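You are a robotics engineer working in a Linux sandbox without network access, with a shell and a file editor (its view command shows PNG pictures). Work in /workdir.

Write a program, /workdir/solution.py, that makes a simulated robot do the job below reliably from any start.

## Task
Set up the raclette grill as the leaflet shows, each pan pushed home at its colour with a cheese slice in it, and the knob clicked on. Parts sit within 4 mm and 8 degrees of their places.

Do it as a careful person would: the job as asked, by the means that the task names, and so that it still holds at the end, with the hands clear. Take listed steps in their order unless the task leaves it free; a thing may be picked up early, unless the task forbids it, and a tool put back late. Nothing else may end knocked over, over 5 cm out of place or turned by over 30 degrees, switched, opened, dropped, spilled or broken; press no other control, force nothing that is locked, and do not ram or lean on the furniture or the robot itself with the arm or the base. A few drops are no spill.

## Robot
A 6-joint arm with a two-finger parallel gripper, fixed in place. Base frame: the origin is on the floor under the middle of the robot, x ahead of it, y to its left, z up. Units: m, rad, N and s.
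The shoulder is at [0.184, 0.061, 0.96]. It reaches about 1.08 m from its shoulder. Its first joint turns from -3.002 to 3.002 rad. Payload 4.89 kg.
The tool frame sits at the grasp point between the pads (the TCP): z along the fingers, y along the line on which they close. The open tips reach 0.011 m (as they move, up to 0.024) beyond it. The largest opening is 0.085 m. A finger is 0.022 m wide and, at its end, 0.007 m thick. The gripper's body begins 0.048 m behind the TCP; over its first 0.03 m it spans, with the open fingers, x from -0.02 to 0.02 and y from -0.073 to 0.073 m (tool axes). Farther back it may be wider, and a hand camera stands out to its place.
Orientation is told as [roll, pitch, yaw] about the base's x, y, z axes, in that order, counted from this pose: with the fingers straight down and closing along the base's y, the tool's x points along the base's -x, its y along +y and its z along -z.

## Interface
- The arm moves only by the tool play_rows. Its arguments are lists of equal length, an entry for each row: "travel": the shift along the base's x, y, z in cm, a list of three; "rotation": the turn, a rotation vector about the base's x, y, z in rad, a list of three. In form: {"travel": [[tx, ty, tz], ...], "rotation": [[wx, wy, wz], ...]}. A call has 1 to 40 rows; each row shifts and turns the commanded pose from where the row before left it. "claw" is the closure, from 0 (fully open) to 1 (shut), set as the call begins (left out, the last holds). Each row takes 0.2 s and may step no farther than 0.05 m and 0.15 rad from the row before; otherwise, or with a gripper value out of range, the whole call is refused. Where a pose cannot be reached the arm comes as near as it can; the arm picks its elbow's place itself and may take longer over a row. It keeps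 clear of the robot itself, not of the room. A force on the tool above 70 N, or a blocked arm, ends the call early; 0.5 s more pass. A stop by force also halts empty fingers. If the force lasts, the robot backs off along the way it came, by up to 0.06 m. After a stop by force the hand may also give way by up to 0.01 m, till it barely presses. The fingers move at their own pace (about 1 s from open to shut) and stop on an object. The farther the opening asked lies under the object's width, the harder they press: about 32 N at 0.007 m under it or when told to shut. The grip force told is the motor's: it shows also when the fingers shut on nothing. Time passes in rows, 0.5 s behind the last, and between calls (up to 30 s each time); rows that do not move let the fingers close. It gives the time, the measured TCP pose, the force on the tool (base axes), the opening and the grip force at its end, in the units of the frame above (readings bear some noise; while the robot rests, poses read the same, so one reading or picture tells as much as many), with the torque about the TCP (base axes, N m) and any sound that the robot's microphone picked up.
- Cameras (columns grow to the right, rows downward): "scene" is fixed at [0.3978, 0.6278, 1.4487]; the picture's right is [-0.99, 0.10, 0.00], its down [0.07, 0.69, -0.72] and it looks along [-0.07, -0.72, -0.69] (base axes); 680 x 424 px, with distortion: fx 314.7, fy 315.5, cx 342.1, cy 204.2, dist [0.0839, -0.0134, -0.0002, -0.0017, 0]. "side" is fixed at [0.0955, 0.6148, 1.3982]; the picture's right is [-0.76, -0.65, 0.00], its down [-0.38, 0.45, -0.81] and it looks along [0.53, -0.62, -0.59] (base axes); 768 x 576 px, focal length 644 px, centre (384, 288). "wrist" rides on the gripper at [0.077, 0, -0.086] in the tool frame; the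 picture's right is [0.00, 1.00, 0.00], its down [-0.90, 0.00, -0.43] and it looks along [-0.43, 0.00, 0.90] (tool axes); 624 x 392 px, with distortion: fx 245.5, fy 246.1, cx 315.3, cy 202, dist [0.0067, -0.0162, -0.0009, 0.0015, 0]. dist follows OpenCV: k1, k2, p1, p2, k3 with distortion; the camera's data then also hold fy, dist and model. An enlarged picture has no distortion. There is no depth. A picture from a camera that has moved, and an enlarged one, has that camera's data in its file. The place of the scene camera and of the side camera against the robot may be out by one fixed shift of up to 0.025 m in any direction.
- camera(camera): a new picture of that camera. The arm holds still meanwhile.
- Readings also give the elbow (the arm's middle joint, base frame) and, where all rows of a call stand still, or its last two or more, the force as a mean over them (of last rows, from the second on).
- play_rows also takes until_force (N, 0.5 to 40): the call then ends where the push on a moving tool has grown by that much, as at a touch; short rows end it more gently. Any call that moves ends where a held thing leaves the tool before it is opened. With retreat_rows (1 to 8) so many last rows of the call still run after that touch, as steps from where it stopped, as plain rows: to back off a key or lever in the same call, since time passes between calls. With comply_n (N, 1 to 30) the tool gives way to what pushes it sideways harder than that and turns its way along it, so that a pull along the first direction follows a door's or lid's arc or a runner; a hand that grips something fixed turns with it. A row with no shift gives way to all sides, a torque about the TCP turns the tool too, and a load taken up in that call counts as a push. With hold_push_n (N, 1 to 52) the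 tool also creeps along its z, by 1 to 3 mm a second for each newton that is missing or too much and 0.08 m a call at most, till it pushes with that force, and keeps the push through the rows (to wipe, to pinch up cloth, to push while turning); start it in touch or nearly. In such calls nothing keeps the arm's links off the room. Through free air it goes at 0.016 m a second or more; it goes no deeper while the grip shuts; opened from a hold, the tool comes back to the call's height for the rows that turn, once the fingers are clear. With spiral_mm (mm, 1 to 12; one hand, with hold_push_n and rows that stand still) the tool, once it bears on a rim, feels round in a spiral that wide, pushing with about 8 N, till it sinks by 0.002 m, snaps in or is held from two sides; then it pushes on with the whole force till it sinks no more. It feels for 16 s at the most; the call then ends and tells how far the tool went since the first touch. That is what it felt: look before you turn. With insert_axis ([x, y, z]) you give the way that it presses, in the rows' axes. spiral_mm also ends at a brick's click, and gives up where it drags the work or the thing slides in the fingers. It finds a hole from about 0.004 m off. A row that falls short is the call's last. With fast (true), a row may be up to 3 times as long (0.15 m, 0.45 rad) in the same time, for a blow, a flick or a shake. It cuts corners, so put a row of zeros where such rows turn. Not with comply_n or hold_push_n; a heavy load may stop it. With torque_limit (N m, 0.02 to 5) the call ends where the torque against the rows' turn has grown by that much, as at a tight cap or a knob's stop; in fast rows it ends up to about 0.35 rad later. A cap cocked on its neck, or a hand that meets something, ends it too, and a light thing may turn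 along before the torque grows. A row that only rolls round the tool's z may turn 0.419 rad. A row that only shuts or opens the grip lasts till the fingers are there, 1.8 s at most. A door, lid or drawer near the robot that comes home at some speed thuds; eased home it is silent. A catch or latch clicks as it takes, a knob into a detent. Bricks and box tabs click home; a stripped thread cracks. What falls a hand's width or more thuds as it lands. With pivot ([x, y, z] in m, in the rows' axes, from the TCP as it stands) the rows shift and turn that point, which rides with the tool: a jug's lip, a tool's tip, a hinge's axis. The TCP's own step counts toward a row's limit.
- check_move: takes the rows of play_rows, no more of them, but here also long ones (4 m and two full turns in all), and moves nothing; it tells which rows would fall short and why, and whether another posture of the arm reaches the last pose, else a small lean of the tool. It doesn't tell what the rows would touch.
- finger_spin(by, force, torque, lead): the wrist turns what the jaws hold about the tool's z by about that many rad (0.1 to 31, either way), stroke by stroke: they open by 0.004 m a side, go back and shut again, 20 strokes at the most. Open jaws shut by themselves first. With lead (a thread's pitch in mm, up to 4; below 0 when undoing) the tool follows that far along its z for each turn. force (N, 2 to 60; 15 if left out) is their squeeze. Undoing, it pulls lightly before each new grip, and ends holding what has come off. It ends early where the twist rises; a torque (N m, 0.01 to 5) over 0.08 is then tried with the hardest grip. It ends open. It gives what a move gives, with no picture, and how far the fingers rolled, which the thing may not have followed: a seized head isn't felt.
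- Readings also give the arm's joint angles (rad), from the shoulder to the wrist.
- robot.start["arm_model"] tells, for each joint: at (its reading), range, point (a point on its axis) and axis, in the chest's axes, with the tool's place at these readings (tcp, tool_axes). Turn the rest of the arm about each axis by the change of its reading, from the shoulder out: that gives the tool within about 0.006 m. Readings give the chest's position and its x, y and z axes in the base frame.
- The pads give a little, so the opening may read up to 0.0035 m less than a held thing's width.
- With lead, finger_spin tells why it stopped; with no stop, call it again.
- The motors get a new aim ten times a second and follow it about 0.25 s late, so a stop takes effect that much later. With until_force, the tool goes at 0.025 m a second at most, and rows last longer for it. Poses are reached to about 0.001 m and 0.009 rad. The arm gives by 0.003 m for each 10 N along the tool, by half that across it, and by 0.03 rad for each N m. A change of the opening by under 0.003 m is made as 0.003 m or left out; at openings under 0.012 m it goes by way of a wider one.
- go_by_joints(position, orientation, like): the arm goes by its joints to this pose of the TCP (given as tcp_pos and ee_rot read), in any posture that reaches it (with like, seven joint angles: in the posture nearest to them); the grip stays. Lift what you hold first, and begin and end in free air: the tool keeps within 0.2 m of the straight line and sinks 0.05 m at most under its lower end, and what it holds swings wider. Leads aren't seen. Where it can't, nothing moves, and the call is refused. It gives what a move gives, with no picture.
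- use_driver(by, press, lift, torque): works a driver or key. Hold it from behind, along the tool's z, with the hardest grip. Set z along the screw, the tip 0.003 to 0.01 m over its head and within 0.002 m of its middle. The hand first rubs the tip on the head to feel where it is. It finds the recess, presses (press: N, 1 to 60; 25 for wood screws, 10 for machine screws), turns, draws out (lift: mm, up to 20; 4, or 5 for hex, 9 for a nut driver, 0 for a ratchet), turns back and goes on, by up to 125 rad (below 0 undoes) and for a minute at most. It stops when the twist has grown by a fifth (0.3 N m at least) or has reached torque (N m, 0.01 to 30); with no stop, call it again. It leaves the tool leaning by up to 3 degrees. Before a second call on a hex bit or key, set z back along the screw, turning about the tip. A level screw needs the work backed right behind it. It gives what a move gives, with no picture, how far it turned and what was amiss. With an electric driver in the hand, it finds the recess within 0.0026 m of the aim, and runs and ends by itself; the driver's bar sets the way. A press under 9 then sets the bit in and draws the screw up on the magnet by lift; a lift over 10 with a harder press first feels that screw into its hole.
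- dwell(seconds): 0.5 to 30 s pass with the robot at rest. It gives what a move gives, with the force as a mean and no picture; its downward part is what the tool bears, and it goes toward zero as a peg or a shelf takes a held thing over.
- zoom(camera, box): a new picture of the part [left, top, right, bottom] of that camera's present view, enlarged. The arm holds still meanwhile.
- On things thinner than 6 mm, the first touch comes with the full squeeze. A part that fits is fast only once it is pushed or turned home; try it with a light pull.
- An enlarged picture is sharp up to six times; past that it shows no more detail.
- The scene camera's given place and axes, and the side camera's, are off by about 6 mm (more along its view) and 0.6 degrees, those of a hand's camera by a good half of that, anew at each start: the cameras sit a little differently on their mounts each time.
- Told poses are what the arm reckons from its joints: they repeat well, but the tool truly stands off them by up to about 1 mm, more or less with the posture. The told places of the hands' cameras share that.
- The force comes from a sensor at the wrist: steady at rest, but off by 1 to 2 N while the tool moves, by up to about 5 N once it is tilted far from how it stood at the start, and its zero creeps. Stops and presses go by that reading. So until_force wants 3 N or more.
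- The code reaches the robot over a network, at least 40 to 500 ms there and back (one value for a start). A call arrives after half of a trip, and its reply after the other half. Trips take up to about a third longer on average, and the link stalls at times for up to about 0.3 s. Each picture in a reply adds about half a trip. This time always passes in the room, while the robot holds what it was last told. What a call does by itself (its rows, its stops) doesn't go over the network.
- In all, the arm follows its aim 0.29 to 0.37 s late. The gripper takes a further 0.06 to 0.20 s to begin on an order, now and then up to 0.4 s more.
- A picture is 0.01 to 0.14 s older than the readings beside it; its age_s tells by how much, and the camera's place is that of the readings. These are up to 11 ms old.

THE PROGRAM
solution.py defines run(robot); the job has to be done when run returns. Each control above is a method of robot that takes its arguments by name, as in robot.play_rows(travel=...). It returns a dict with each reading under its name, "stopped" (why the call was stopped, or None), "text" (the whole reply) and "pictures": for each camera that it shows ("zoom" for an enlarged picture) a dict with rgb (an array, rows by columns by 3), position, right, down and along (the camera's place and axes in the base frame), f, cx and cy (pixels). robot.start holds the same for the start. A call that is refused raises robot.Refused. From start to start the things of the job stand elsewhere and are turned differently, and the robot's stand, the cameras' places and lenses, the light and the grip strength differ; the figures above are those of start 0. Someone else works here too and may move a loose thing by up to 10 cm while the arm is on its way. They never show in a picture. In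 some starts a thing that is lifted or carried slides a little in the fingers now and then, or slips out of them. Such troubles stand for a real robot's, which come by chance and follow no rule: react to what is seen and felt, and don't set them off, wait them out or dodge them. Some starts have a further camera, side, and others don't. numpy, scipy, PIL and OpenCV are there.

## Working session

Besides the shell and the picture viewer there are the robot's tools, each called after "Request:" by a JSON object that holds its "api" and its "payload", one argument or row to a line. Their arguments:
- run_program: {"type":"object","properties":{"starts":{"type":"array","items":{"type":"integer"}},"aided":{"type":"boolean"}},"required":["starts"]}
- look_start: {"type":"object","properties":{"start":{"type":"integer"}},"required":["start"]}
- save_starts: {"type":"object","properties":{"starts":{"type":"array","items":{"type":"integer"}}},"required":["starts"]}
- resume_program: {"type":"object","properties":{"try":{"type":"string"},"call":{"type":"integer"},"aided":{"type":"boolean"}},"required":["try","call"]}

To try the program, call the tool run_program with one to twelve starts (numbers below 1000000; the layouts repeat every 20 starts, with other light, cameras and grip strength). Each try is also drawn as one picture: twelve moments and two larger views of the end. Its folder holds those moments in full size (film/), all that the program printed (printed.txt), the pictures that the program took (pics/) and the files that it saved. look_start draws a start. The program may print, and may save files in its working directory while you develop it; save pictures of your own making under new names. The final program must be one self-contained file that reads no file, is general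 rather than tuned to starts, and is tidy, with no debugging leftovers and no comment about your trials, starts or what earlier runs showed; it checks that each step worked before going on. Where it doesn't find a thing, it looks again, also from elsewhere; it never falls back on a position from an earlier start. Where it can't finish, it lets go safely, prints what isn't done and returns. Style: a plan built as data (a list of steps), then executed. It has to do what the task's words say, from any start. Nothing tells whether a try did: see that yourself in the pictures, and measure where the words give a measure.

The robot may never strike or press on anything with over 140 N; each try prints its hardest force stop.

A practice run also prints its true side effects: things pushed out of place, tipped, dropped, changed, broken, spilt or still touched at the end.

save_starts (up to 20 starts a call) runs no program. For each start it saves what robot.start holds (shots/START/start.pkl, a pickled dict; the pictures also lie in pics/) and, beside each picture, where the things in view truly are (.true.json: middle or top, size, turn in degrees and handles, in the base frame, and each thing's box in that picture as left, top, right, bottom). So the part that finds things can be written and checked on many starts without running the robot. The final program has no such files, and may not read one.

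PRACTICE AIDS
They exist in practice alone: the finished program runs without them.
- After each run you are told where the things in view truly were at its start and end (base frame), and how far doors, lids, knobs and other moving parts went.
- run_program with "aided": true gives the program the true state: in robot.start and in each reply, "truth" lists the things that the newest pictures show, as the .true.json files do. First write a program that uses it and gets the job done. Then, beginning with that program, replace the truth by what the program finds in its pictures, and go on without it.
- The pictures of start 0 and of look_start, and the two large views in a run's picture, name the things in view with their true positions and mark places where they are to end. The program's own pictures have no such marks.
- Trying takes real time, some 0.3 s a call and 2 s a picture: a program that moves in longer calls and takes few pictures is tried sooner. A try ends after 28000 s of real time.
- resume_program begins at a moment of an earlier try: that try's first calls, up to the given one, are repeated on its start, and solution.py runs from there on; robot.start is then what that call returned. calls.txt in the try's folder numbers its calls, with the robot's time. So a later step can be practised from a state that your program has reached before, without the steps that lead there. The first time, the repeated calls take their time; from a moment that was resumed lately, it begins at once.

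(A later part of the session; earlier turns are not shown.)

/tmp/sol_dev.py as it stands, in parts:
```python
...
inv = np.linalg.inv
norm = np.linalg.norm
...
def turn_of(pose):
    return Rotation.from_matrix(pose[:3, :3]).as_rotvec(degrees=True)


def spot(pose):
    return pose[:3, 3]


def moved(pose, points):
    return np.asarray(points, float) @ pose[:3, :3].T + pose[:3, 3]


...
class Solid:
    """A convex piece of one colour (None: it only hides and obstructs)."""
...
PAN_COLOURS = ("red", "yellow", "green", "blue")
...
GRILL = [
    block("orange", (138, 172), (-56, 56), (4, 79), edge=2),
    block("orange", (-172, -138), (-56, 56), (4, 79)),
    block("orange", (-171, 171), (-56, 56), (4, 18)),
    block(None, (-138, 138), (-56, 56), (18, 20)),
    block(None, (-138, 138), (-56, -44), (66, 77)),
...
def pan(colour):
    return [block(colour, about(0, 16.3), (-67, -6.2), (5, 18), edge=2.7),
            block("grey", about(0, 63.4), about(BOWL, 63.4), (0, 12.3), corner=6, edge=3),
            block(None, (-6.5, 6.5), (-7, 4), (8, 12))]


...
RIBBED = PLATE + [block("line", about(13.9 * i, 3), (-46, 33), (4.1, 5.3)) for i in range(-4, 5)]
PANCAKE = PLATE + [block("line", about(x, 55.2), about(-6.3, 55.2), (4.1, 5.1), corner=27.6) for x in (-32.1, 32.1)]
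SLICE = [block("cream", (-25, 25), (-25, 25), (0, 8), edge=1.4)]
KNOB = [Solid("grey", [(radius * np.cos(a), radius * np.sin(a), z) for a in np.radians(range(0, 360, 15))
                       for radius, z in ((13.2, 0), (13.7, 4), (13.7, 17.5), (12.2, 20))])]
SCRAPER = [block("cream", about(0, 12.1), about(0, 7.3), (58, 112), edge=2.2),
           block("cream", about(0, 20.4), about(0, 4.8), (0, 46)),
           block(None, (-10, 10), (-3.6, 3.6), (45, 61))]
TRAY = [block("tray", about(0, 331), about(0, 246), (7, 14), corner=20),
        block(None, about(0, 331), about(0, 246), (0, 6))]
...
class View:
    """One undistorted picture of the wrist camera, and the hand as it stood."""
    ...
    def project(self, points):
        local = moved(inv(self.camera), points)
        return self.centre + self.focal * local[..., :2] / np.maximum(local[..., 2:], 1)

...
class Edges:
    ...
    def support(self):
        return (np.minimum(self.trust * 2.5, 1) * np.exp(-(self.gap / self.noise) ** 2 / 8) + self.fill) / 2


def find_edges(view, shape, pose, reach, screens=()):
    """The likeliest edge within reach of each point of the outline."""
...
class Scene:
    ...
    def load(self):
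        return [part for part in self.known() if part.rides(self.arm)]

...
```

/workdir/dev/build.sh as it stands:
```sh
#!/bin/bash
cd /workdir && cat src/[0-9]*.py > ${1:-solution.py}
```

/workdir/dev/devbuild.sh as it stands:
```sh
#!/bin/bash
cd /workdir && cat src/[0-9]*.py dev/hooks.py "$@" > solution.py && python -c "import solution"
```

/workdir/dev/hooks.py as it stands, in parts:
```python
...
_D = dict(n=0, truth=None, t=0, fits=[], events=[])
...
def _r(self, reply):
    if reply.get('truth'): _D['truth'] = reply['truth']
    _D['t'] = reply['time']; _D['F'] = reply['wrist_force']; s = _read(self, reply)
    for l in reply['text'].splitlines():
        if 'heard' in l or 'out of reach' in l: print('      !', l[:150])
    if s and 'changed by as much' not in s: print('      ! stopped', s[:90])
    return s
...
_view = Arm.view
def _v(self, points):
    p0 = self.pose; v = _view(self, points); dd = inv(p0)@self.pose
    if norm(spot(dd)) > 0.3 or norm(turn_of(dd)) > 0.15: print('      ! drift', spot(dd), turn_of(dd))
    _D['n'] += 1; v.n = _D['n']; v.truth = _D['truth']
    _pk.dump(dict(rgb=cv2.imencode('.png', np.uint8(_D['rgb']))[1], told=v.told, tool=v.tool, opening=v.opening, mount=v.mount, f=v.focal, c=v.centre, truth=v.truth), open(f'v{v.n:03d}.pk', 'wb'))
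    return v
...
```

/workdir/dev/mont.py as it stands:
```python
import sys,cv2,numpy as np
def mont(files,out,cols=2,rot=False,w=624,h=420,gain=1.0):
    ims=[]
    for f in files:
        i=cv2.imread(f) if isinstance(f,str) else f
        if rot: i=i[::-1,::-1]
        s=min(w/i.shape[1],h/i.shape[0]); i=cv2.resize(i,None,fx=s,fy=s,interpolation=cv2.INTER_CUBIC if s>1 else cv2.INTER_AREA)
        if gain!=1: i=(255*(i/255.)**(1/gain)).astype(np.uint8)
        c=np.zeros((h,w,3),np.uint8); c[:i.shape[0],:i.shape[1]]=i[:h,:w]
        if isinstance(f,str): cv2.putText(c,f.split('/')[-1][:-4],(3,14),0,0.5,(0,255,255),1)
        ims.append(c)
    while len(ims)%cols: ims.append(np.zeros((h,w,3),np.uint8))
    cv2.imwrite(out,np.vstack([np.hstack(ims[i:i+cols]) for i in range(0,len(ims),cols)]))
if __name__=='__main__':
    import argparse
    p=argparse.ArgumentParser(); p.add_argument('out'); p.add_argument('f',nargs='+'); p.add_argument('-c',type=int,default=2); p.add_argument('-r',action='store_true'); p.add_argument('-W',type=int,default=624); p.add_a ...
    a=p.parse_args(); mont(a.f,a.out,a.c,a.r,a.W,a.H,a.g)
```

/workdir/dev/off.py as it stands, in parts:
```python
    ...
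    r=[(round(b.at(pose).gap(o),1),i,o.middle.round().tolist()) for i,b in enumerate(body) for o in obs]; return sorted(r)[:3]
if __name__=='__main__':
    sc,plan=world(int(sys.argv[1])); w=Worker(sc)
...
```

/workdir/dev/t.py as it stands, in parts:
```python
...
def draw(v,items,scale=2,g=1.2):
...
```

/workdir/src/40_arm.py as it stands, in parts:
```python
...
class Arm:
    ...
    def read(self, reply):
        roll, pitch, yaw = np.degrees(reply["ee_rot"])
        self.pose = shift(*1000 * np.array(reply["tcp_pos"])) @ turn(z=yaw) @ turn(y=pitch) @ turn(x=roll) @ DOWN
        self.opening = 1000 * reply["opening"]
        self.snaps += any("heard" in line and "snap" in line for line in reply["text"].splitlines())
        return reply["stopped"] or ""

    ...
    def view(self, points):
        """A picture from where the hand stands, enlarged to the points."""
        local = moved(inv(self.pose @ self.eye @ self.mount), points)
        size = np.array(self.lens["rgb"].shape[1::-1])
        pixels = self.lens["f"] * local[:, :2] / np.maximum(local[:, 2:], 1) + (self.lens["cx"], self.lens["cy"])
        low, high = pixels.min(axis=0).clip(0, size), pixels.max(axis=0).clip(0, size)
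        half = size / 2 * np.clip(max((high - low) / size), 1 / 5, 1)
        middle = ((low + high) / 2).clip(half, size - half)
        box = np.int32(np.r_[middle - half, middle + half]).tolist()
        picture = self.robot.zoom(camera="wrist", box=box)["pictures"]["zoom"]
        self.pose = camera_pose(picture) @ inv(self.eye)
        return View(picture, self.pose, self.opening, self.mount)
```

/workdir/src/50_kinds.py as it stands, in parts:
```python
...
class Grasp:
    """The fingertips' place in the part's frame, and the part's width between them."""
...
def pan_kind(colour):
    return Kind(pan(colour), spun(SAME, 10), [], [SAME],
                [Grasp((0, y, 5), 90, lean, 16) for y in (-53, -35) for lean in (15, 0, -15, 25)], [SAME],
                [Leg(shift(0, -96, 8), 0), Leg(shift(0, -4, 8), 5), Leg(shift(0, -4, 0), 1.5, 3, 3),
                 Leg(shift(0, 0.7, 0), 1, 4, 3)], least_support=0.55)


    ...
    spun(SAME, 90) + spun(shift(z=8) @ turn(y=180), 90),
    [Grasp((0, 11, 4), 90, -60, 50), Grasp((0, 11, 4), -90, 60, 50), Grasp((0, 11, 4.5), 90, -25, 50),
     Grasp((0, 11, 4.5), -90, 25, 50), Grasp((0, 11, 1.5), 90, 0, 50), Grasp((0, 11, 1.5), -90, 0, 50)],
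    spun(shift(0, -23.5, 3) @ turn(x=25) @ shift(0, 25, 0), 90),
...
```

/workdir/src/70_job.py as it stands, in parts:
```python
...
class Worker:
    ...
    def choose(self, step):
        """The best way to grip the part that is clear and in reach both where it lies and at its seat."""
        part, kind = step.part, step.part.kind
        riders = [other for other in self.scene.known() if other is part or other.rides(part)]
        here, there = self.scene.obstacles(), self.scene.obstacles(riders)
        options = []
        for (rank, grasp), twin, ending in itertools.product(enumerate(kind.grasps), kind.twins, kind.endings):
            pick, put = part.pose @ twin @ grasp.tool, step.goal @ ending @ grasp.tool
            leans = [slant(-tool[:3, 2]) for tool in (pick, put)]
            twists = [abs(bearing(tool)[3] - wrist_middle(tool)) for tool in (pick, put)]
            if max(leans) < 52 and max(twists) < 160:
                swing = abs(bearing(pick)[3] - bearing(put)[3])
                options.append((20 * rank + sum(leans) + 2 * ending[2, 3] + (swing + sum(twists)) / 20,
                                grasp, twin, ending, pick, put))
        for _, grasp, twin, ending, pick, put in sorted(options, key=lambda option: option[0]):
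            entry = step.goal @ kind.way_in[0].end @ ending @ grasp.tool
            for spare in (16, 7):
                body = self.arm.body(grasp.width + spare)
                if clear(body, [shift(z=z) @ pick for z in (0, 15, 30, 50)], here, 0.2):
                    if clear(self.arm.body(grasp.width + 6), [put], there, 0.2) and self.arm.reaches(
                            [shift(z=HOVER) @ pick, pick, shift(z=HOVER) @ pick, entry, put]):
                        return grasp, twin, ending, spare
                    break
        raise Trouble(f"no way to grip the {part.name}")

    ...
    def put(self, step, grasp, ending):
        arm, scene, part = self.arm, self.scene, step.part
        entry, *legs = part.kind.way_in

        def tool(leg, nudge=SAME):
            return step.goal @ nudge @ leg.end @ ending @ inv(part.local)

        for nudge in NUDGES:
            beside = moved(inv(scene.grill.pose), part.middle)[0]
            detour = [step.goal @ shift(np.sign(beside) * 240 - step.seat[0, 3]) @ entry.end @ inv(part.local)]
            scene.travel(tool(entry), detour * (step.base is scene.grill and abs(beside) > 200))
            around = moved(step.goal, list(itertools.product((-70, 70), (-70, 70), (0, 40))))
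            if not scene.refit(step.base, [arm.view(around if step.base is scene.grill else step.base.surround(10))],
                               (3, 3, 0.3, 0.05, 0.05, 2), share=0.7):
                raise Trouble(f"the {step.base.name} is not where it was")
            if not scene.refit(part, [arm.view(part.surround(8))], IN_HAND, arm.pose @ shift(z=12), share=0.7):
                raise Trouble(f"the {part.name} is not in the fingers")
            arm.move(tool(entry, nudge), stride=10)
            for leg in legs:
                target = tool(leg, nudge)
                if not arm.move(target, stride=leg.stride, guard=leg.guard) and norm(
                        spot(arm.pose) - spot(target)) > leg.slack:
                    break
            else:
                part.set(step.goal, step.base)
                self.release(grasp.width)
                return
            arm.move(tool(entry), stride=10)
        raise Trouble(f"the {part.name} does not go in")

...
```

```bash
cd /workdir; python - <<'EOF'
s=open('src/50_kinds.py').read()
s=s.replace('''    [Grasp((0, 11, 4), 90, -60, 50), Grasp((0, 11, 4), -90, 60, 50), Grasp((0, 11, 4.5), 90, -25, 50),
     Grasp((0, 11, 4.5), -90, 25, 50), Grasp((0, 11, 1.5), 90, 0, 50), Grasp((0, 11, 1.5), -90, 0, 50)],''','''    [Grasp((0, 11, z), 90 * side, lean * side, 50) for z, lean in ((4, 60), (4.5, 25), (1.5, 0)) for side in (1, -1)],''')
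s=s.replace("for y in (-53, -35) for lean in (15, 0, -15, 25)]","for y in (-55, -35) for lean in (14, 0, -15)]")
open('src/50_kinds.py','w').write(s)
s=open('src/70_job.py').read()
s=s.replace("detour * (step.base is scene.grill and abs(beside) > 200))","detour if step.base is scene.grill and abs(beside) > 200 else ())")
s=s.replace("20 * rank + sum(leans)","30 * rank + sum(leans) / 2")
open('src/70_job.py','w').write(s)
s=open('src/40_arm.py').read()
s=s.replace('''        local = moved(inv(self.pose @ self.eye''','''        self.read(self.robot.dwell(seconds=0.8))
        local = moved(inv(self.pose @ self.eye''')
open('src/40_arm.py','w').write(s)
s=open('dev/hooks.py').read()
s=s.replace("p0 = self.pose; v = _view(self, points); dd = inv(p0)@self.pose","v = _view(self, points); dd = inv(_D['pose'])@self.pose").replace("    for l in reply['text']","    _D['pose'] = self.pose\n    for l in reply['text']")
s=s.replace("> 0.3 or norm(turn_of(dd)) > 0.15","> 0.2 or norm(turn_of(dd)) > 0.1")
open('dev/hooks.py','w').write(s)
EOF
python dev/off.py 0 | cut -c1-200 | head -12; dev/devbuild.sh
```

```text
lay a slice in the blue pan Grasp(tip=(0, 11, 4), spin=90, lean=60, width=50) [692. 397. 800.   0.   0. -30.] [736. 310. 788.   0.   0.  35.] 16
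push the blue pan home Grasp(tip=(0, -55, 5), spin=90, lean=14, width=16) [716. 226. 775.  90.   0.  14.] [ 514. -114.  789.    1.    0.   14.] 16
lay a slice in the green pan Grasp(tip=(0, 11, 4), spin=90, lean=60, width=50) [622. 397. 800.   0.   0. -30.] [657. 310. 788.   0.   0.  35.] 16
push the green pan home Grasp(tip=(0, -55, 5), spin=90, lean=14, width=16) [637. 226. 775.  90.   0.  14.] [513. -45. 789.   1.   0.  14.] 16
lay a slice in the yellow pan Grasp(tip=(0, 11, 4), spin=90, lean=60, width=50) [552. 397. 800.   0.   0. -30.] [578. 310. 788.   0.   0.  35.] 16
push the yellow pan home Grasp(tip=(0, -55, 5), spin=90, lean=14, width=16) [558. 226. 775.  90.   0.  14.] [511.  24. 789.   1.   0.  14.] 16
lay a slice in the red pan Grasp(tip=(0, 11, 4), spin=90, lean=60, width=50) [482. 397. 800.   0.   0. -30.] [499. 310. 788.  -0.   0.  35.] 16
push the red pan home Grasp(tip=(0, -55, 5), spin=90, lean=14, width=16) [479. 226. 775.  90.   0.  14.] [510.  93. 789.   1.   0.  14.] 16
set the ribbed plate on Grasp(tip=(0, 45, 11), spin=0, lean=0, width=12) [ 693. -300.  781.  -90.   -0.   -0.] [641.  61. 849. -89.  -0.  -0.] 16
set the pancake plate on Grasp(tip=(0, 45, 11), spin=0, lean=0, width=12) [ 556. -300.  781.  -90.    0.   -0.] [643. -77. 849. -89.  -0.  -0.] 16
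click the knob on Grasp(tip=(0, 0, 9), spin=0, lean=0, width=27.5) [ 723. -420.  779.    0.    0.   -0.] [ 585. -164.  852.    1.   -0.   -0.] 16
stand scraper 1 in its slot Grasp(tip=(0, 0, 92), spin=0, lean=0, width=7) [ 494. -423.  862.  -90.    0.   -0.] [635. 147. 896.   1.  -0.  -0.] 16
```

Request:
{"api": "run_program", "payload": {
  "starts": [0],
  "aided": true
}}

```text
start 0: the program ran to its end; ended at 534 s after 367 calls; force stops 0; side effects: raclette right tipped; picture: runs/015_start0/film.png
truly, at the start (base frame, m): raclette grill middle [0.597, -0.009, 0.784], turned -89.0 degrees; red raclette pan middle [0.479, 0.275, 0.755], turned 0.0 degrees; yellow raclette pan middle [0.558, 0.275, 0.755], turned 0.0 degrees; green raclette pan middle [0.637, 0.275, 0.755], turned 0.0 degrees; blue raclette pan middle [0.716, 0.275, 0.755], turned 0.0 degrees; raclette slice middle [0.493, 0.397, 0.771], turned -90.0 degrees; raclette slice middle [0.703, 0.397, 0.771], turned -90.0 degrees; raclette slice middle [0.563, 0.397, 0.771], turned -90.0 degrees; raclette slice middle [0.633, 0.397, 0.771], turned -90.0 degrees; ribbed plate middle [0.648, -0.3, 0.76], turned -90.0 degrees; pancake plate middle [0.511, -0.3, 0.76], turned -90.0 degrees; cheese scraper middle [0.662, -0.423, 0.802], turned -90.0 degrees; cheese scraper middle [0.606, -0.423, 0.802], turned -90.0 degrees; cheese scraper middle [0.55, -0.423, 0.802], turned -90.0 degrees; cheese scraper middle [0.494, -0.423, 0.802], turned -90.0 degrees; heat knob middle [0.723, -0.42, 0.756], turned -90.0 degrees
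truly, at the end (base frame, m): raclette grill middle [0.597, -0.009, 0.784], turned -89.0 degrees; red raclette pan middle [0.459, 0.091, 0.749], turned -89.0 degrees; yellow raclette pan middle [0.462, 0.022, 0.749], turned -89.0 degrees; green raclette pan middle [0.461, -0.046, 0.749], turned -88.0 degrees; blue raclette pan middle [0.716, 0.275, 0.755], turned 0.0 degrees; raclette slice middle [0.495, 0.091, 0.748], turned -178.0 degrees; raclette slice middle [0.718, 0.31, 0.754], turned -90.0 degrees; raclette slice middle [0.498, 0.021, 0.748], turned -179.0 degrees; raclette slice middle [0.498, -0.047, 0.748], turned -178.0 degrees; ribbed plate middle [0.598, 0.055, 0.833], turned -89.0 degrees; pancake plate middle [0.602, -0.078, 0.836], turned -87.0 degrees; cheese scraper middle [0.56, 0.306, 0.749], turned -137.0 degrees; cheese scraper middle [0.605, 0.251, 0.749], turned 99.0 degrees; cheese scraper middle [0.638, 0.206, 0.755], turned 69.0 degrees; cheese scraper middle [0.626, 0.142, 0.822], turned -84.0 degrees; heat knob middle [0.585, -0.164, 0.83], turned -103.0 degrees
```

```bash
cd /workdir; grep -v '^$' $(ls -d runs/* | tail -1)/printed.txt | cut -c1-170 | head -90
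```

```text
      ! drift [ 0.36 -0.15  0.11] [ 0.01 -0.05  0.02]
      ! drift [ 0.24  0.34 -0.07] [-0.01  0.02  0.05]
      ! drift [0.78 0.5  0.03] [-0.07 -0.03  0.03]
      ! drift [-0.29 -0.31 -0.25] [-0.02 -0.11  0.03]
    fit survey grill v[2, 3, 4] sup 0.46 d [ 0.   -0.01  0.  ] [0. 0. 0.] err [-1.24 -0.28  0.42] yaw 0.5 tilt 0.0/0
mount [1.01 1.24 1.44] [-0.42 -0.2  -0.01] grill [595.75  -9.28 740.42] -88.53130469292813 trays [(array([596., 309., 740.]), 0), (array([ 599., -333.,  740.]), 0)]
      ! drift [ 0.61  0.57 -0.16] [-0.07  0.05  0.05]
      ! drift [-0.32  0.1  -0.08] [-0.   -0.15  0.09]
stock [('red pan', ([479.0, 274.0, 755.0], 0)), ('yellow pan', ([559.0, 274.0, 755.0], 0)), ('green pan', ([638.0, 274.0, 755.0], -1)), ('blue pan', ([717.0, 274.0, 756.0
[37s] lay a slice in the blue pan try 1
    choose Grasp(tip=(0, 11, 4), spin=90, lean=60, width=50) pick [692. 396. 801.   2.   0. -30.] put [736. 310. 788.  -0.   0.  35.] 16
      ! drift [0.19 0.09 0.  ] [-0.06  0.04 -0.  ]
    fit fetch slice v[7] sup 0.90 d [ 0.16  0.24 -0.1 ] [-0.   -0.   -1.46] err [-0.37 -0.29  0.33] yaw 0.4 tilt 90.0/90
    move guard {'stride': 2, 'guard': 4} ok=True short [-0.17  0.44  0.19] F [-1.1, 0.7, -1.5] op 66.3
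      ! drift [ 0.44 -0.13  0.16] [ 0.06 -0.    0.1 ]
    fit put blue v[8] sup 0.84 d [-0.15  0.14 -0.02] [0.   0.   0.56] err [-0.54 -0.47  0.5 ] yaw 0.3 tilt 0.0/0
      ! drift [ 0.44 -0.13  0.16] [ 0.06 -0.    0.1 ]
    fit put slice v[9] sup 0.77 d [-1.02  0.03  1.38] [ 0.04  1.94 -0.27] err [-0.62  0.37 -0.65] yaw 0.2 tilt 23.0/25
    move guard {'stride': 1.5, 'guard': 3} ok=True short [-0.14  0.48 -0.28] F [1.7, -0.3, 1.0] op 47.6
[83s] lay a slice in the blue pan try 2
      ! drift [0.48 0.73 0.27] [-0.05  0.09  0.08]
    fit study blue v[10, 11] sup 0.78 d [-0.49 -0.21  0.13] [-0.   -0.   -0.27] err [-1.03 -0.68  0.63] yaw 0.1 tilt 0.0/0
    fit study slice v[10, 11] sup 0.00 d [0. 0. 0.] [-0. -0.  0.] err [-2.07  0.62 -0.87] yaw 0.1 tilt 0.0/0
lay a slice in the blue pan: the cheese slice is not to be seen
[98s] push the blue pan home try 1
push the blue pan home: no way to grip the blue pan
[101s] lay a slice in the green pan try 1
    choose Grasp(tip=(0, 11, 4), spin=90, lean=60, width=50) pick [622. 396. 801.   2.   0. -30.] put [658. 309. 788.  -1.  -0.  35.] 16
      ! drift [-0.07  0.06 -0.43] [ 0.   -0.02 -0.05]
    fit fetch slice v[12] sup 0.92 d [ 0.05  0.42 -0.05] [-0.   -0.   -1.69] err [-0.47 -0.21  0.38] yaw 0.4 tilt 90.0/90
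    move guard {'stride': 2, 'guard': 4} ok=True short [-0.37 -0.48 -0.06] F [-1.0, 0.9, -0.6] op 66.3
      ! drift [ 0.31  0.19 -0.01] [0.06 0.03 0.11]
    fit put green v[13] sup 0.89 d [-0.28  0.47 -0.01] [ 0.  -0.   0.9] err [-0.36 -0.33  0.36] yaw 0.3 tilt 0.0/0
      ! drift [ 0.31  0.08 -0.01] [0.07 0.03 0.11]
    fit put slice v[14] sup 0.75 d [-0.94  0.03  1.21] [ 0.03  1.9  -0.23] err [ 0.21 -0.06 -1.16] yaw -0.3 tilt 23.3/25
    move guard {'stride': 1.5, 'guard': 3} ok=True short [-0.69 -0.58 -0.76] F [1.7, -0.3, 1.5] op 47.6
[132s] lay a slice in the green pan try 2
      ! drift [ 0.3  -0.25  0.13] [ 0.07 -0.07  0.01]
      ! drift [0.65 0.83 0.27] [-0.03  0.07  0.05]
    fit study green v[15, 16] sup 0.70 d [-0.67 -0.46  0.13] [-0.   -0.   -0.16] err [-1.03 -0.78  0.49] yaw 0.2 tilt 0.0/0
    fit study slice v[15, 16] sup 0.00 d [0. 0. 0.] [-0. -0.  0.] err [-3.12 -0.48 -1.01] yaw 0.2 tilt 0.0/0
lay a slice in the green pan: the cheese slice is not to be seen
[147s] push the green pan home try 1
    choose Grasp(tip=(0, -55, 5), spin=90, lean=14, width=16) pick [637. 225. 775.  90.  -0.  14.] put [512. -46. 789.   1.   0.  14.] 16
      ! drift [0.44 0.72 0.32] [-0.08  0.06 -0.03]
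    fit fetch green v[17] sup 0.88 d [-0.16  0.03  0.01] [-0.   -0.   -0.01] err [-1.19 -0.75  0.5 ] yaw 0.1 tilt 0.0/0
    move guard {'stride': 2, 'guard': 4} ok=True short [-0.07 -0.14  0.6 ] F [0.0, 0.5, -0.4] op 32.3
    fit put grill v[18] sup 0.00 d [0. 0. 0.] [0. 0. 0.] err [-1.24 -0.28  0.42] yaw 0.5 tilt 0.0/0
push the green pan home: the grill is not where it was
[174s] lay a slice in the yellow pan try 1
    choose Grasp(tip=(0, 11, 4), spin=90, lean=60, width=50) pick [552. 395. 801.   2.  -0. -30.] put [578. 309. 788.  -0.  -0.  35.] 16
      ! drift [ 0.28  0.25 -0.15] [-0.02  0.   -0.01]
    fit fetch slice v[19] sup 0.93 d [-0.03  1.14 -0.1 ] [-0.   -0.   -1.46] err [-0.68 -0.17  0.33] yaw 0.3 tilt 90.0/90
    move guard {'stride': 2, 'guard': 4} ok=True short [-0.18  0.47  0.09] F [-0.8, 0.5, -0.7] op 66.3
      ! drift [0.12 0.1  0.03] [ 0.05 -0.02  0.1 ]
    fit put yellow v[20] sup 0.90 d [ 0.09  0.8  -0.01] [0.   0.   0.48] err [-0.4  -0.3   0.46] yaw 0.3 tilt 0.0/0
      ! drift [0.12 0.09 0.04] [ 0.04 -0.01  0.1 ]
    fit put slice v[21] sup 0.77 d [-1.38  0.01  1.34] [ 0.06  1.79 -0.31] err [-0.3   0.61 -1.46] yaw 0.3 tilt 23.1/25
    move guard {'stride': 1.5, 'guard': 3} ok=True short [-0.05  0.04 -0.22] F [2.0, -0.5, 0.9] op 47.6
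[208s] lay a slice in the yellow pan try 2
      ! drift [0.22 0.14 0.02] [ 0.05 -0.04  0.06]
      ! drift [0.45 0.51 0.04] [-0.01  0.08 -0.01]
    fit study yellow v[22, 23] sup 0.63 d [-0.43 -0.58  0.12] [-0.   -0.   -0.22] err [-0.83 -0.87  0.58] yaw 0.1 tilt 0.0/0
    fit study slice v[22, 23] sup 0.00 d [0. 0. 0.] [ 0. -0.  0.] err [-1.89 -0.57 -0.92] yaw 0.1 tilt 0.0/0
lay a slice in the yellow pan: the cheese slice is not to be seen
[224s] push the yellow pan home try 1
    choose Grasp(tip=(0, -55, 5), spin=90, lean=14, width=16) pick [558. 225. 775.  90.  -0.  14.] put [510.  23. 789.   1.   0.  14.] 16
      ! drift [ 0.41  0.67 -0.04] [-0.08  0.09  0.1 ]
    fit fetch yellow v[24] sup 0.87 d [-0.36  0.02  0.03] [-0.   -0.    0.09] err [-1.19 -0.85  0.61] yaw 0.2 tilt 0.0/0
    move guard {'stride': 2, 'guard': 4} ok=True short [0.37 0.46 0.41] F [0.6, -0.3, -0.2] op 32.0
    fit put grill v[25] sup 0.00 d [0. 0. 0.] [0. 0. 0.] err [-1.24 -0.28  0.42] yaw 0.5 tilt 0.0/0
push the yellow pan home: the grill is not where it was
[250s] lay a slice in the red pan try 1
    choose Grasp(tip=(0, 11, 4), spin=90, lean=60, width=50) pick [481. 397. 801.  -1.   0. -30.] put [499. 309. 788.   0.  -0.  35.] 16
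      ! drift [ 0.35  0.23 -0.04] [-0.05  0.07  0.05]
    fit fetch slice v[26] sup 0.92 d [ 0.38  0.47 -0.13] [-0.   -0.    1.23] err [-0.67 -0.11  0.29] yaw 0.3 tilt 90.0/90
    move guard {'stride': 2, 'guard': 4} ok=True short [ 0.23 -0.27 -0.15] F [-0.7, 0.4, -0.7] op 66.0
      ! drift [ 0.   -0.16  0.28] [-0.03 -0.03  0.06]
    fit put red v[27] sup 0.89 d [ 0.33  0.81 -0.01] [ 0.   -0.    0.04] err [-0.51 -0.47  0.37] yaw 0.3 tilt 0.0/0
      ! drift [ 0.06 -0.17  0.2 ] [-0.02 -0.03  0.06]
    fit put slice v[28] sup 0.71 d [-0.53  0.23  0.46] [-0.2   1.02 -0.36] err [-0.15  0.26 -0.2 ] yaw 0.5 tilt 24.1/25
    move guard {'stride': 1.5, 'guard': 3} ok=True short [-0.53 -0.11  0.28] F [2.0, -0.6, 1.3] op 46.9
[283s] lay a slice in the red pan try 2
      ! drift [ 1.    0.78 -0.  ] [0.   0.07 0.04]
    fit study red v[29, 30] sup 0.65 d [-0.39 -0.54  0.17] [-0.    0.   -0.03] err [-0.9  -1.01  0.53] yaw 0.3 tilt 0.0/0
    fit study slice v[29, 30] sup 0.00 d [0. 0. 0.] [ 0. -0. -0.] err [-1.08 -0.71 -0.97] yaw -1.7 tilt 0.0/0
lay a slice in the red pan: the cheese slice is not to be seen
[298s] push the red pan home try 1
    choose Grasp(tip=(0, -55, 5), spin=90, lean=14, width=16) pick [479. 225. 775.  90.   0.  14.] put [508.  92. 789.   1.   0.  14.] 16
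      ! drift [0.68 0.49 0.06] [-0.01  0.1  -0.02]
```

```bash
cd /workdir; grep -v '^$' runs/015_start0/printed.txt | grep -v drift | cut -c1-170 | tail -n +64 | head -70
cat > dev/v.py <<'EOF'
from t import *
def loadpk(d,n):
    o=pickle.load(open(f'{d}/v{n:03d}.pk','rb')); rgb=cv2.imdecode(o['rgb'],1); T=o['told']
    pic=dict(rgb=rgb,position=spot(T)/1000,right=T[:3,0],down=T[:3,1],along=T[:3,2],f=o['f'],cx=o['c'][0],cy=o['c'][1])
    v=View(pic,o['tool'],o['opening'],o['mount']); v.raw=rgb; v.truth=o['truth']; v.n=n; return v
SH=dict(grill=GRILL,ribbed=RIBBED,pancake=PANCAKE,slice=SLICE,knob=KNOB,scraper=SCRAPER,tray=TRAY,**{c:pan(c) for c in PAN_COLOURS})
def fits(d): return pickle.load(open(d+'/fits.pk','rb'))
def scr(f): return [([Solid(c,p) for c,p in sh],P) for sh,P in f['screens']]
def rundir(a): return glob.glob(f'/workdir/runs/{a}*')[0]
if __name__=='__main__':
    d=rundir(sys.argv[1]); F=fits(d); ims=[]
    for a in sys.argv[2:]:
        n=int(a); v=loadpk(d,n); im=draw(v,[],1); txt=a
        for f in F:
            if n in f['v']:
                e=find_edges(v,SH[f['name']],f['pose'],1,[v.hand,*scr(f)]); txt+=f" {f['name']} {f['sup']:.2f}"
                for p,s in zip(v.project(e.points),e.support()): cv2.circle(im,tuple(np.int32(p*16)),24,(0,int(255*s),int(255*(1-s))),-1,cv2.LINE_AA,4)
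        cv2.putText(im,txt,(4,16),0,0.55,(255,0,255),2); ims.append(im)
    mont(ims,'/workdir/v/a.png',min(3,len(ims)),w=520,h=325)
EOF
python dev/v.py 015 2 3 5 6 9 10 18 33 34
```

```text
    fit fetch red v[31] sup 0.86 d [-0.2   0.21  0.02] [-0.   -0.   -0.12] err [-1.1  -0.79  0.55] yaw 0.2 tilt 0.0/0
    move guard {'stride': 2, 'guard': 4} ok=True short [-0.35 -0.09 -0.05] F [0.6, 0.0, -0.1] op 32.3
    fit put grill v[32] sup 0.00 d [0. 0. 0.] [0. 0. 0.] err [-1.24 -0.28  0.42] yaw 0.5 tilt 0.0/0
push the red pan home: the grill is not where it was
[324s] set the ribbed plate on try 1
    choose Grasp(tip=(0, 45, 11), spin=0, lean=0, width=12) pick [ 693. -299.  782.  -90.   -0.   -0.] put [639.  61. 850. -89.  -0.   0.] 16
    fit fetch ribbed v[33] sup 0.51 d [-0.15  0.06  0.24] [-0.01  0.    0.06] err [0.07 1.26 0.78] yaw 0.2 tilt 0.0/0
    move guard {'stride': 2, 'guard': 4} ok=True short [-0.73 -0.56 -0.38] F [0.7, 0.2, -0.3] op 27.9
    fit put grill v[34] sup 0.85 d [ 0.77 -0.42  0.  ] [0.   0.   0.08] err [-0.47 -0.7   0.42] yaw 0.5 tilt 0.0/0
    fit put ribbed v[35] sup 0.56 d [ 1.87  0.05 -1.74] [-0.01 -0.7   0.01] err [0.2  2.86 3.03] yaw 0.6 tilt 0.9/0
    move guard {'stride': 1, 'guard': 4} ok=False short [ 0.65  0.43 -8.21] F [0.8, -0.2, -1.4] op 11.9
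    fit put grill v[36] sup 0.86 d [ 0.   -0.14  0.01] [0.   0.   0.03] err [-0.47 -0.84  0.43] yaw 0.6 tilt 0.0/0
    fit put ribbed v[37] sup 0.54 d [ 0.24  0.   -0.81] [ 0.13  0.41 -0.01] err [-0.42  3.03  2.95] yaw 0.5 tilt 0.2/0
    move guard {'stride': 1, 'guard': 4} ok=False short [ 0.56  0.01 -7.09] F [0.1, 0.1, -3.2] op 11.9
    fit put grill v[38] sup 0.86 d [0.12 0.2  0.  ] [ 0.    0.   -0.02] err [-0.35 -0.63  0.43] yaw 0.6 tilt 0.0/0
    fit put ribbed v[39] sup 0.52 d [ 0.34 -0.05 -0.96] [ 0.28  0.36 -0.01] err [0.18 3.69 4.27] yaw -0.0 tilt 0.1/1
    move guard {'stride': 1, 'guard': 4} ok=False short [-0.    0.07 -6.92] F [0.6, 0.2, -2.5] op 11.9
    fit put grill v[40] sup 0.87 d [-0.22 -0.28  0.01] [ 0.    0.   -0.04] err [-0.57 -0.92  0.44] yaw 0.5 tilt 0.0/0
    fit put ribbed v[41] sup 0.51 d [ 0.27  0.07 -0.95] [0.21 0.48 0.26] err [0.06 3.69 5.26] yaw 0.2 tilt 0.6/1
    move guard {'stride': 1, 'guard': 4} ok=False short [ 0.45 -0.17 -8.98] F [0.5, -0.5, -0.5] op 11.9
    fit put grill v[42] sup 0.88 d [0.29 0.15 0.01] [0.   0.   0.05] err [-0.28 -0.77  0.45] yaw 0.6 tilt 0.0/0
    fit put ribbed v[43] sup 0.52 d [-0.05 -0.04  0.28] [ 0.25  0.39 -0.01] err [-0.46  3.75  4.56] yaw -0.5 tilt 0.5/1
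    move guard {'stride': 5, 'guard': 4} ok=False short [ 0.16  0.   -0.79] F [0.4, -0.1, -1.6] op 11.9
    move guard {'stride': 1, 'guard': 4} ok=False short [ 0.36 -0.19 -6.99] F [0.2, -0.1, -1.9] op 11.9
    fit put grill v[44] sup 0.88 d [-0.11 -0.05  0.01] [ 0.    0.   -0.02] err [-0.39 -0.82  0.47] yaw 0.6 tilt 0.0/0
    fit put ribbed v[45] sup 0.51 d [ 0.07  0.09 -0.21] [0.13 0.41 0.12] err [0.15 3.94 4.95] yaw -0.7 tilt 0.2/2
    move guard {'stride': 5, 'guard': 4} ok=False short [ 0.36 -0.27 -5.77] F [-0.7, 0.0, -3.2] op 11.9
set the ribbed plate on: the ribbed plate does not go in
[416s] set the pancake plate on try 1
    choose Grasp(tip=(0, 45, 11), spin=0, lean=0, width=12) pick [ 556. -302.  782.  -90.   -0.    0.] put [643. -78. 850. -88.  -0.   0.] 16
    fit fetch pancake v[46] sup 0.79 d [0.1  0.43 0.23] [0.   0.01 0.08] err [-0.17 -1.23  0.8 ] yaw 0.3 tilt 0.0/0
    move guard {'stride': 2, 'guard': 4} ok=True short [-0.07  0.18  0.94] F [0.7, -0.3, -0.2] op 27.5
    fit put grill v[47] sup 0.16 d [-0.01  0.21 -0.  ] [0.   0.   0.07] err [-0.39 -0.61  0.46] yaw 0.6 tilt 0.0/0
set the pancake plate on: the grill is not where it was
[444s] click the knob on try 1
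    choose Grasp(tip=(0, 0, 9), spin=0, lean=0, width=27.5) pick [ 724. -423.  779.  -91.    0.    0.] put [ 586. -165.  852.  -88.   -0.    0.] 16
    fit fetch knob v[48] sup 0.66 d [-0.81  2.32  0.01] [ 0.   -0.    4.12] err [ 0.35 -0.29  0.42] yaw 3.3 tilt 0.0/0
    move guard {'stride': 2, 'guard': 4} ok=True short [-0.15  0.41 -0.16] F [1.7, -0.1, 0.7] op 43.9
    fit put grill v[49] sup 0.27 d [-0.18  0.54 -0.01] [ 0.  -0.  -0.2] err [-0.57 -0.28  0.46] yaw 0.4 tilt 0.0/0
click the knob on: the grill is not where it was
[472s] stand scraper 1 in its slot try 1
    choose Grasp(tip=(0, 0, 92), spin=0, lean=0, width=7) pick [ 492. -429.  863.  -88.    0.   -0.] put [633. 146. 897.   2.   0.   0.] 16
    fit fetch scraper v[50] sup 0.38 d [-2.51  0.72 -0.  ] [ 0.   -0.   -5.36] err [-0.4  -5.75  0.39] yaw -3.1 tilt 0.0/2
    choose Grasp(tip=(0, 0, 92), spin=0, lean=0, width=7) pick [ 490. -429.  863.  -93.    0.   -0.] put [633. 146. 897.   2.   0.   0.] 16
    fit fetch scraper v[51] sup 0.47 d [-0.09  5.34 -0.01] [-0.   -0.   -7.19] err [-0.49 -0.41  0.38] yaw -10.3 tilt 0.0/2
    choose Grasp(tip=(0, 0, 92), spin=0, lean=0, width=7) pick [ 490. -423.  863. -100.    0.   -0.] put [633. 146. 897.   2.   0.   0.] 16
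    fit fetch scraper v[52] sup 0.47 d [ 0.08 -0.04  0.  ] [-0.   -0.   -2.91] err [-0.41 -0.45  0.38] yaw -13.2 tilt 0.0/2
    move guard {'stride': 2, 'guard': 4} ok=True short [0.19 0.65 0.48] F [0.2, -0.3, -0.1] op 22.8
    fit put grill v[53] sup 0.85 d [0.3  0.36 0.07] [ 0.01 -0.    0.02] err [-0.09 -0.46  0.54] yaw 0.6 tilt 0.0/0
    fit put scraper v[54] sup 0.06 d [ 0.06 -0.01 -0.01] [ 0.01  0.04 -0.  ] err [-41.38  -1.46 -46.86] yaw -2.4 tilt 1.2/96
stand scraper 1 in its slot: the scraper is not in the fingers
      ! heard: thud
[512s] stand scraper 2 in its slot try 1
    choose Grasp(tip=(0, 0, 92), spin=0, lean=0, width=7) pick [ 549. -453.  857.  -88.    0.   -0.] put [606. 146. 897.   2.   0.   0.] 16
    fit fetch scraper v[55] sup 0.00 d [-0.01  0.   -0.  ] [-0.    0.    0.02] err [ -77.35 -594.61  -25.58] yaw -3.7 tilt 0.0/88
stand scraper 2 in its slot: the scraper is not where it was
[524s] stand scraper 3 in its slot try 1
    choose Grasp(tip=(0, 0, 92), spin=0, lean=0, width=7) pick [ 612. -452.  857.  -89.    0.   -0.] put [579. 145. 897.   2.   0.   0.] 16
    fit fetch scraper v[56] sup 0.00 d [-0.01  0.   -0.  ] [-0.   -0.    0.01] err [ -13.58 -594.46  -25.59] yaw -4.7 tilt 0.0/88
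stand scraper 3 in its slot: the scraper is not where it was
[530s] stand scraper 4 in its slot try 1
stand scraper 4 in its slot: the scraper is not to be seen
Not done: lay a slice in the blue pan
Not done: push the blue pan home
Not done: lay a slice in the green pan
Not done: push the green pan home
Not done: lay a slice in the yellow pan
Not done: push the yellow pan home
Not done: lay a slice in the red pan
Not done: push the red pan home
```

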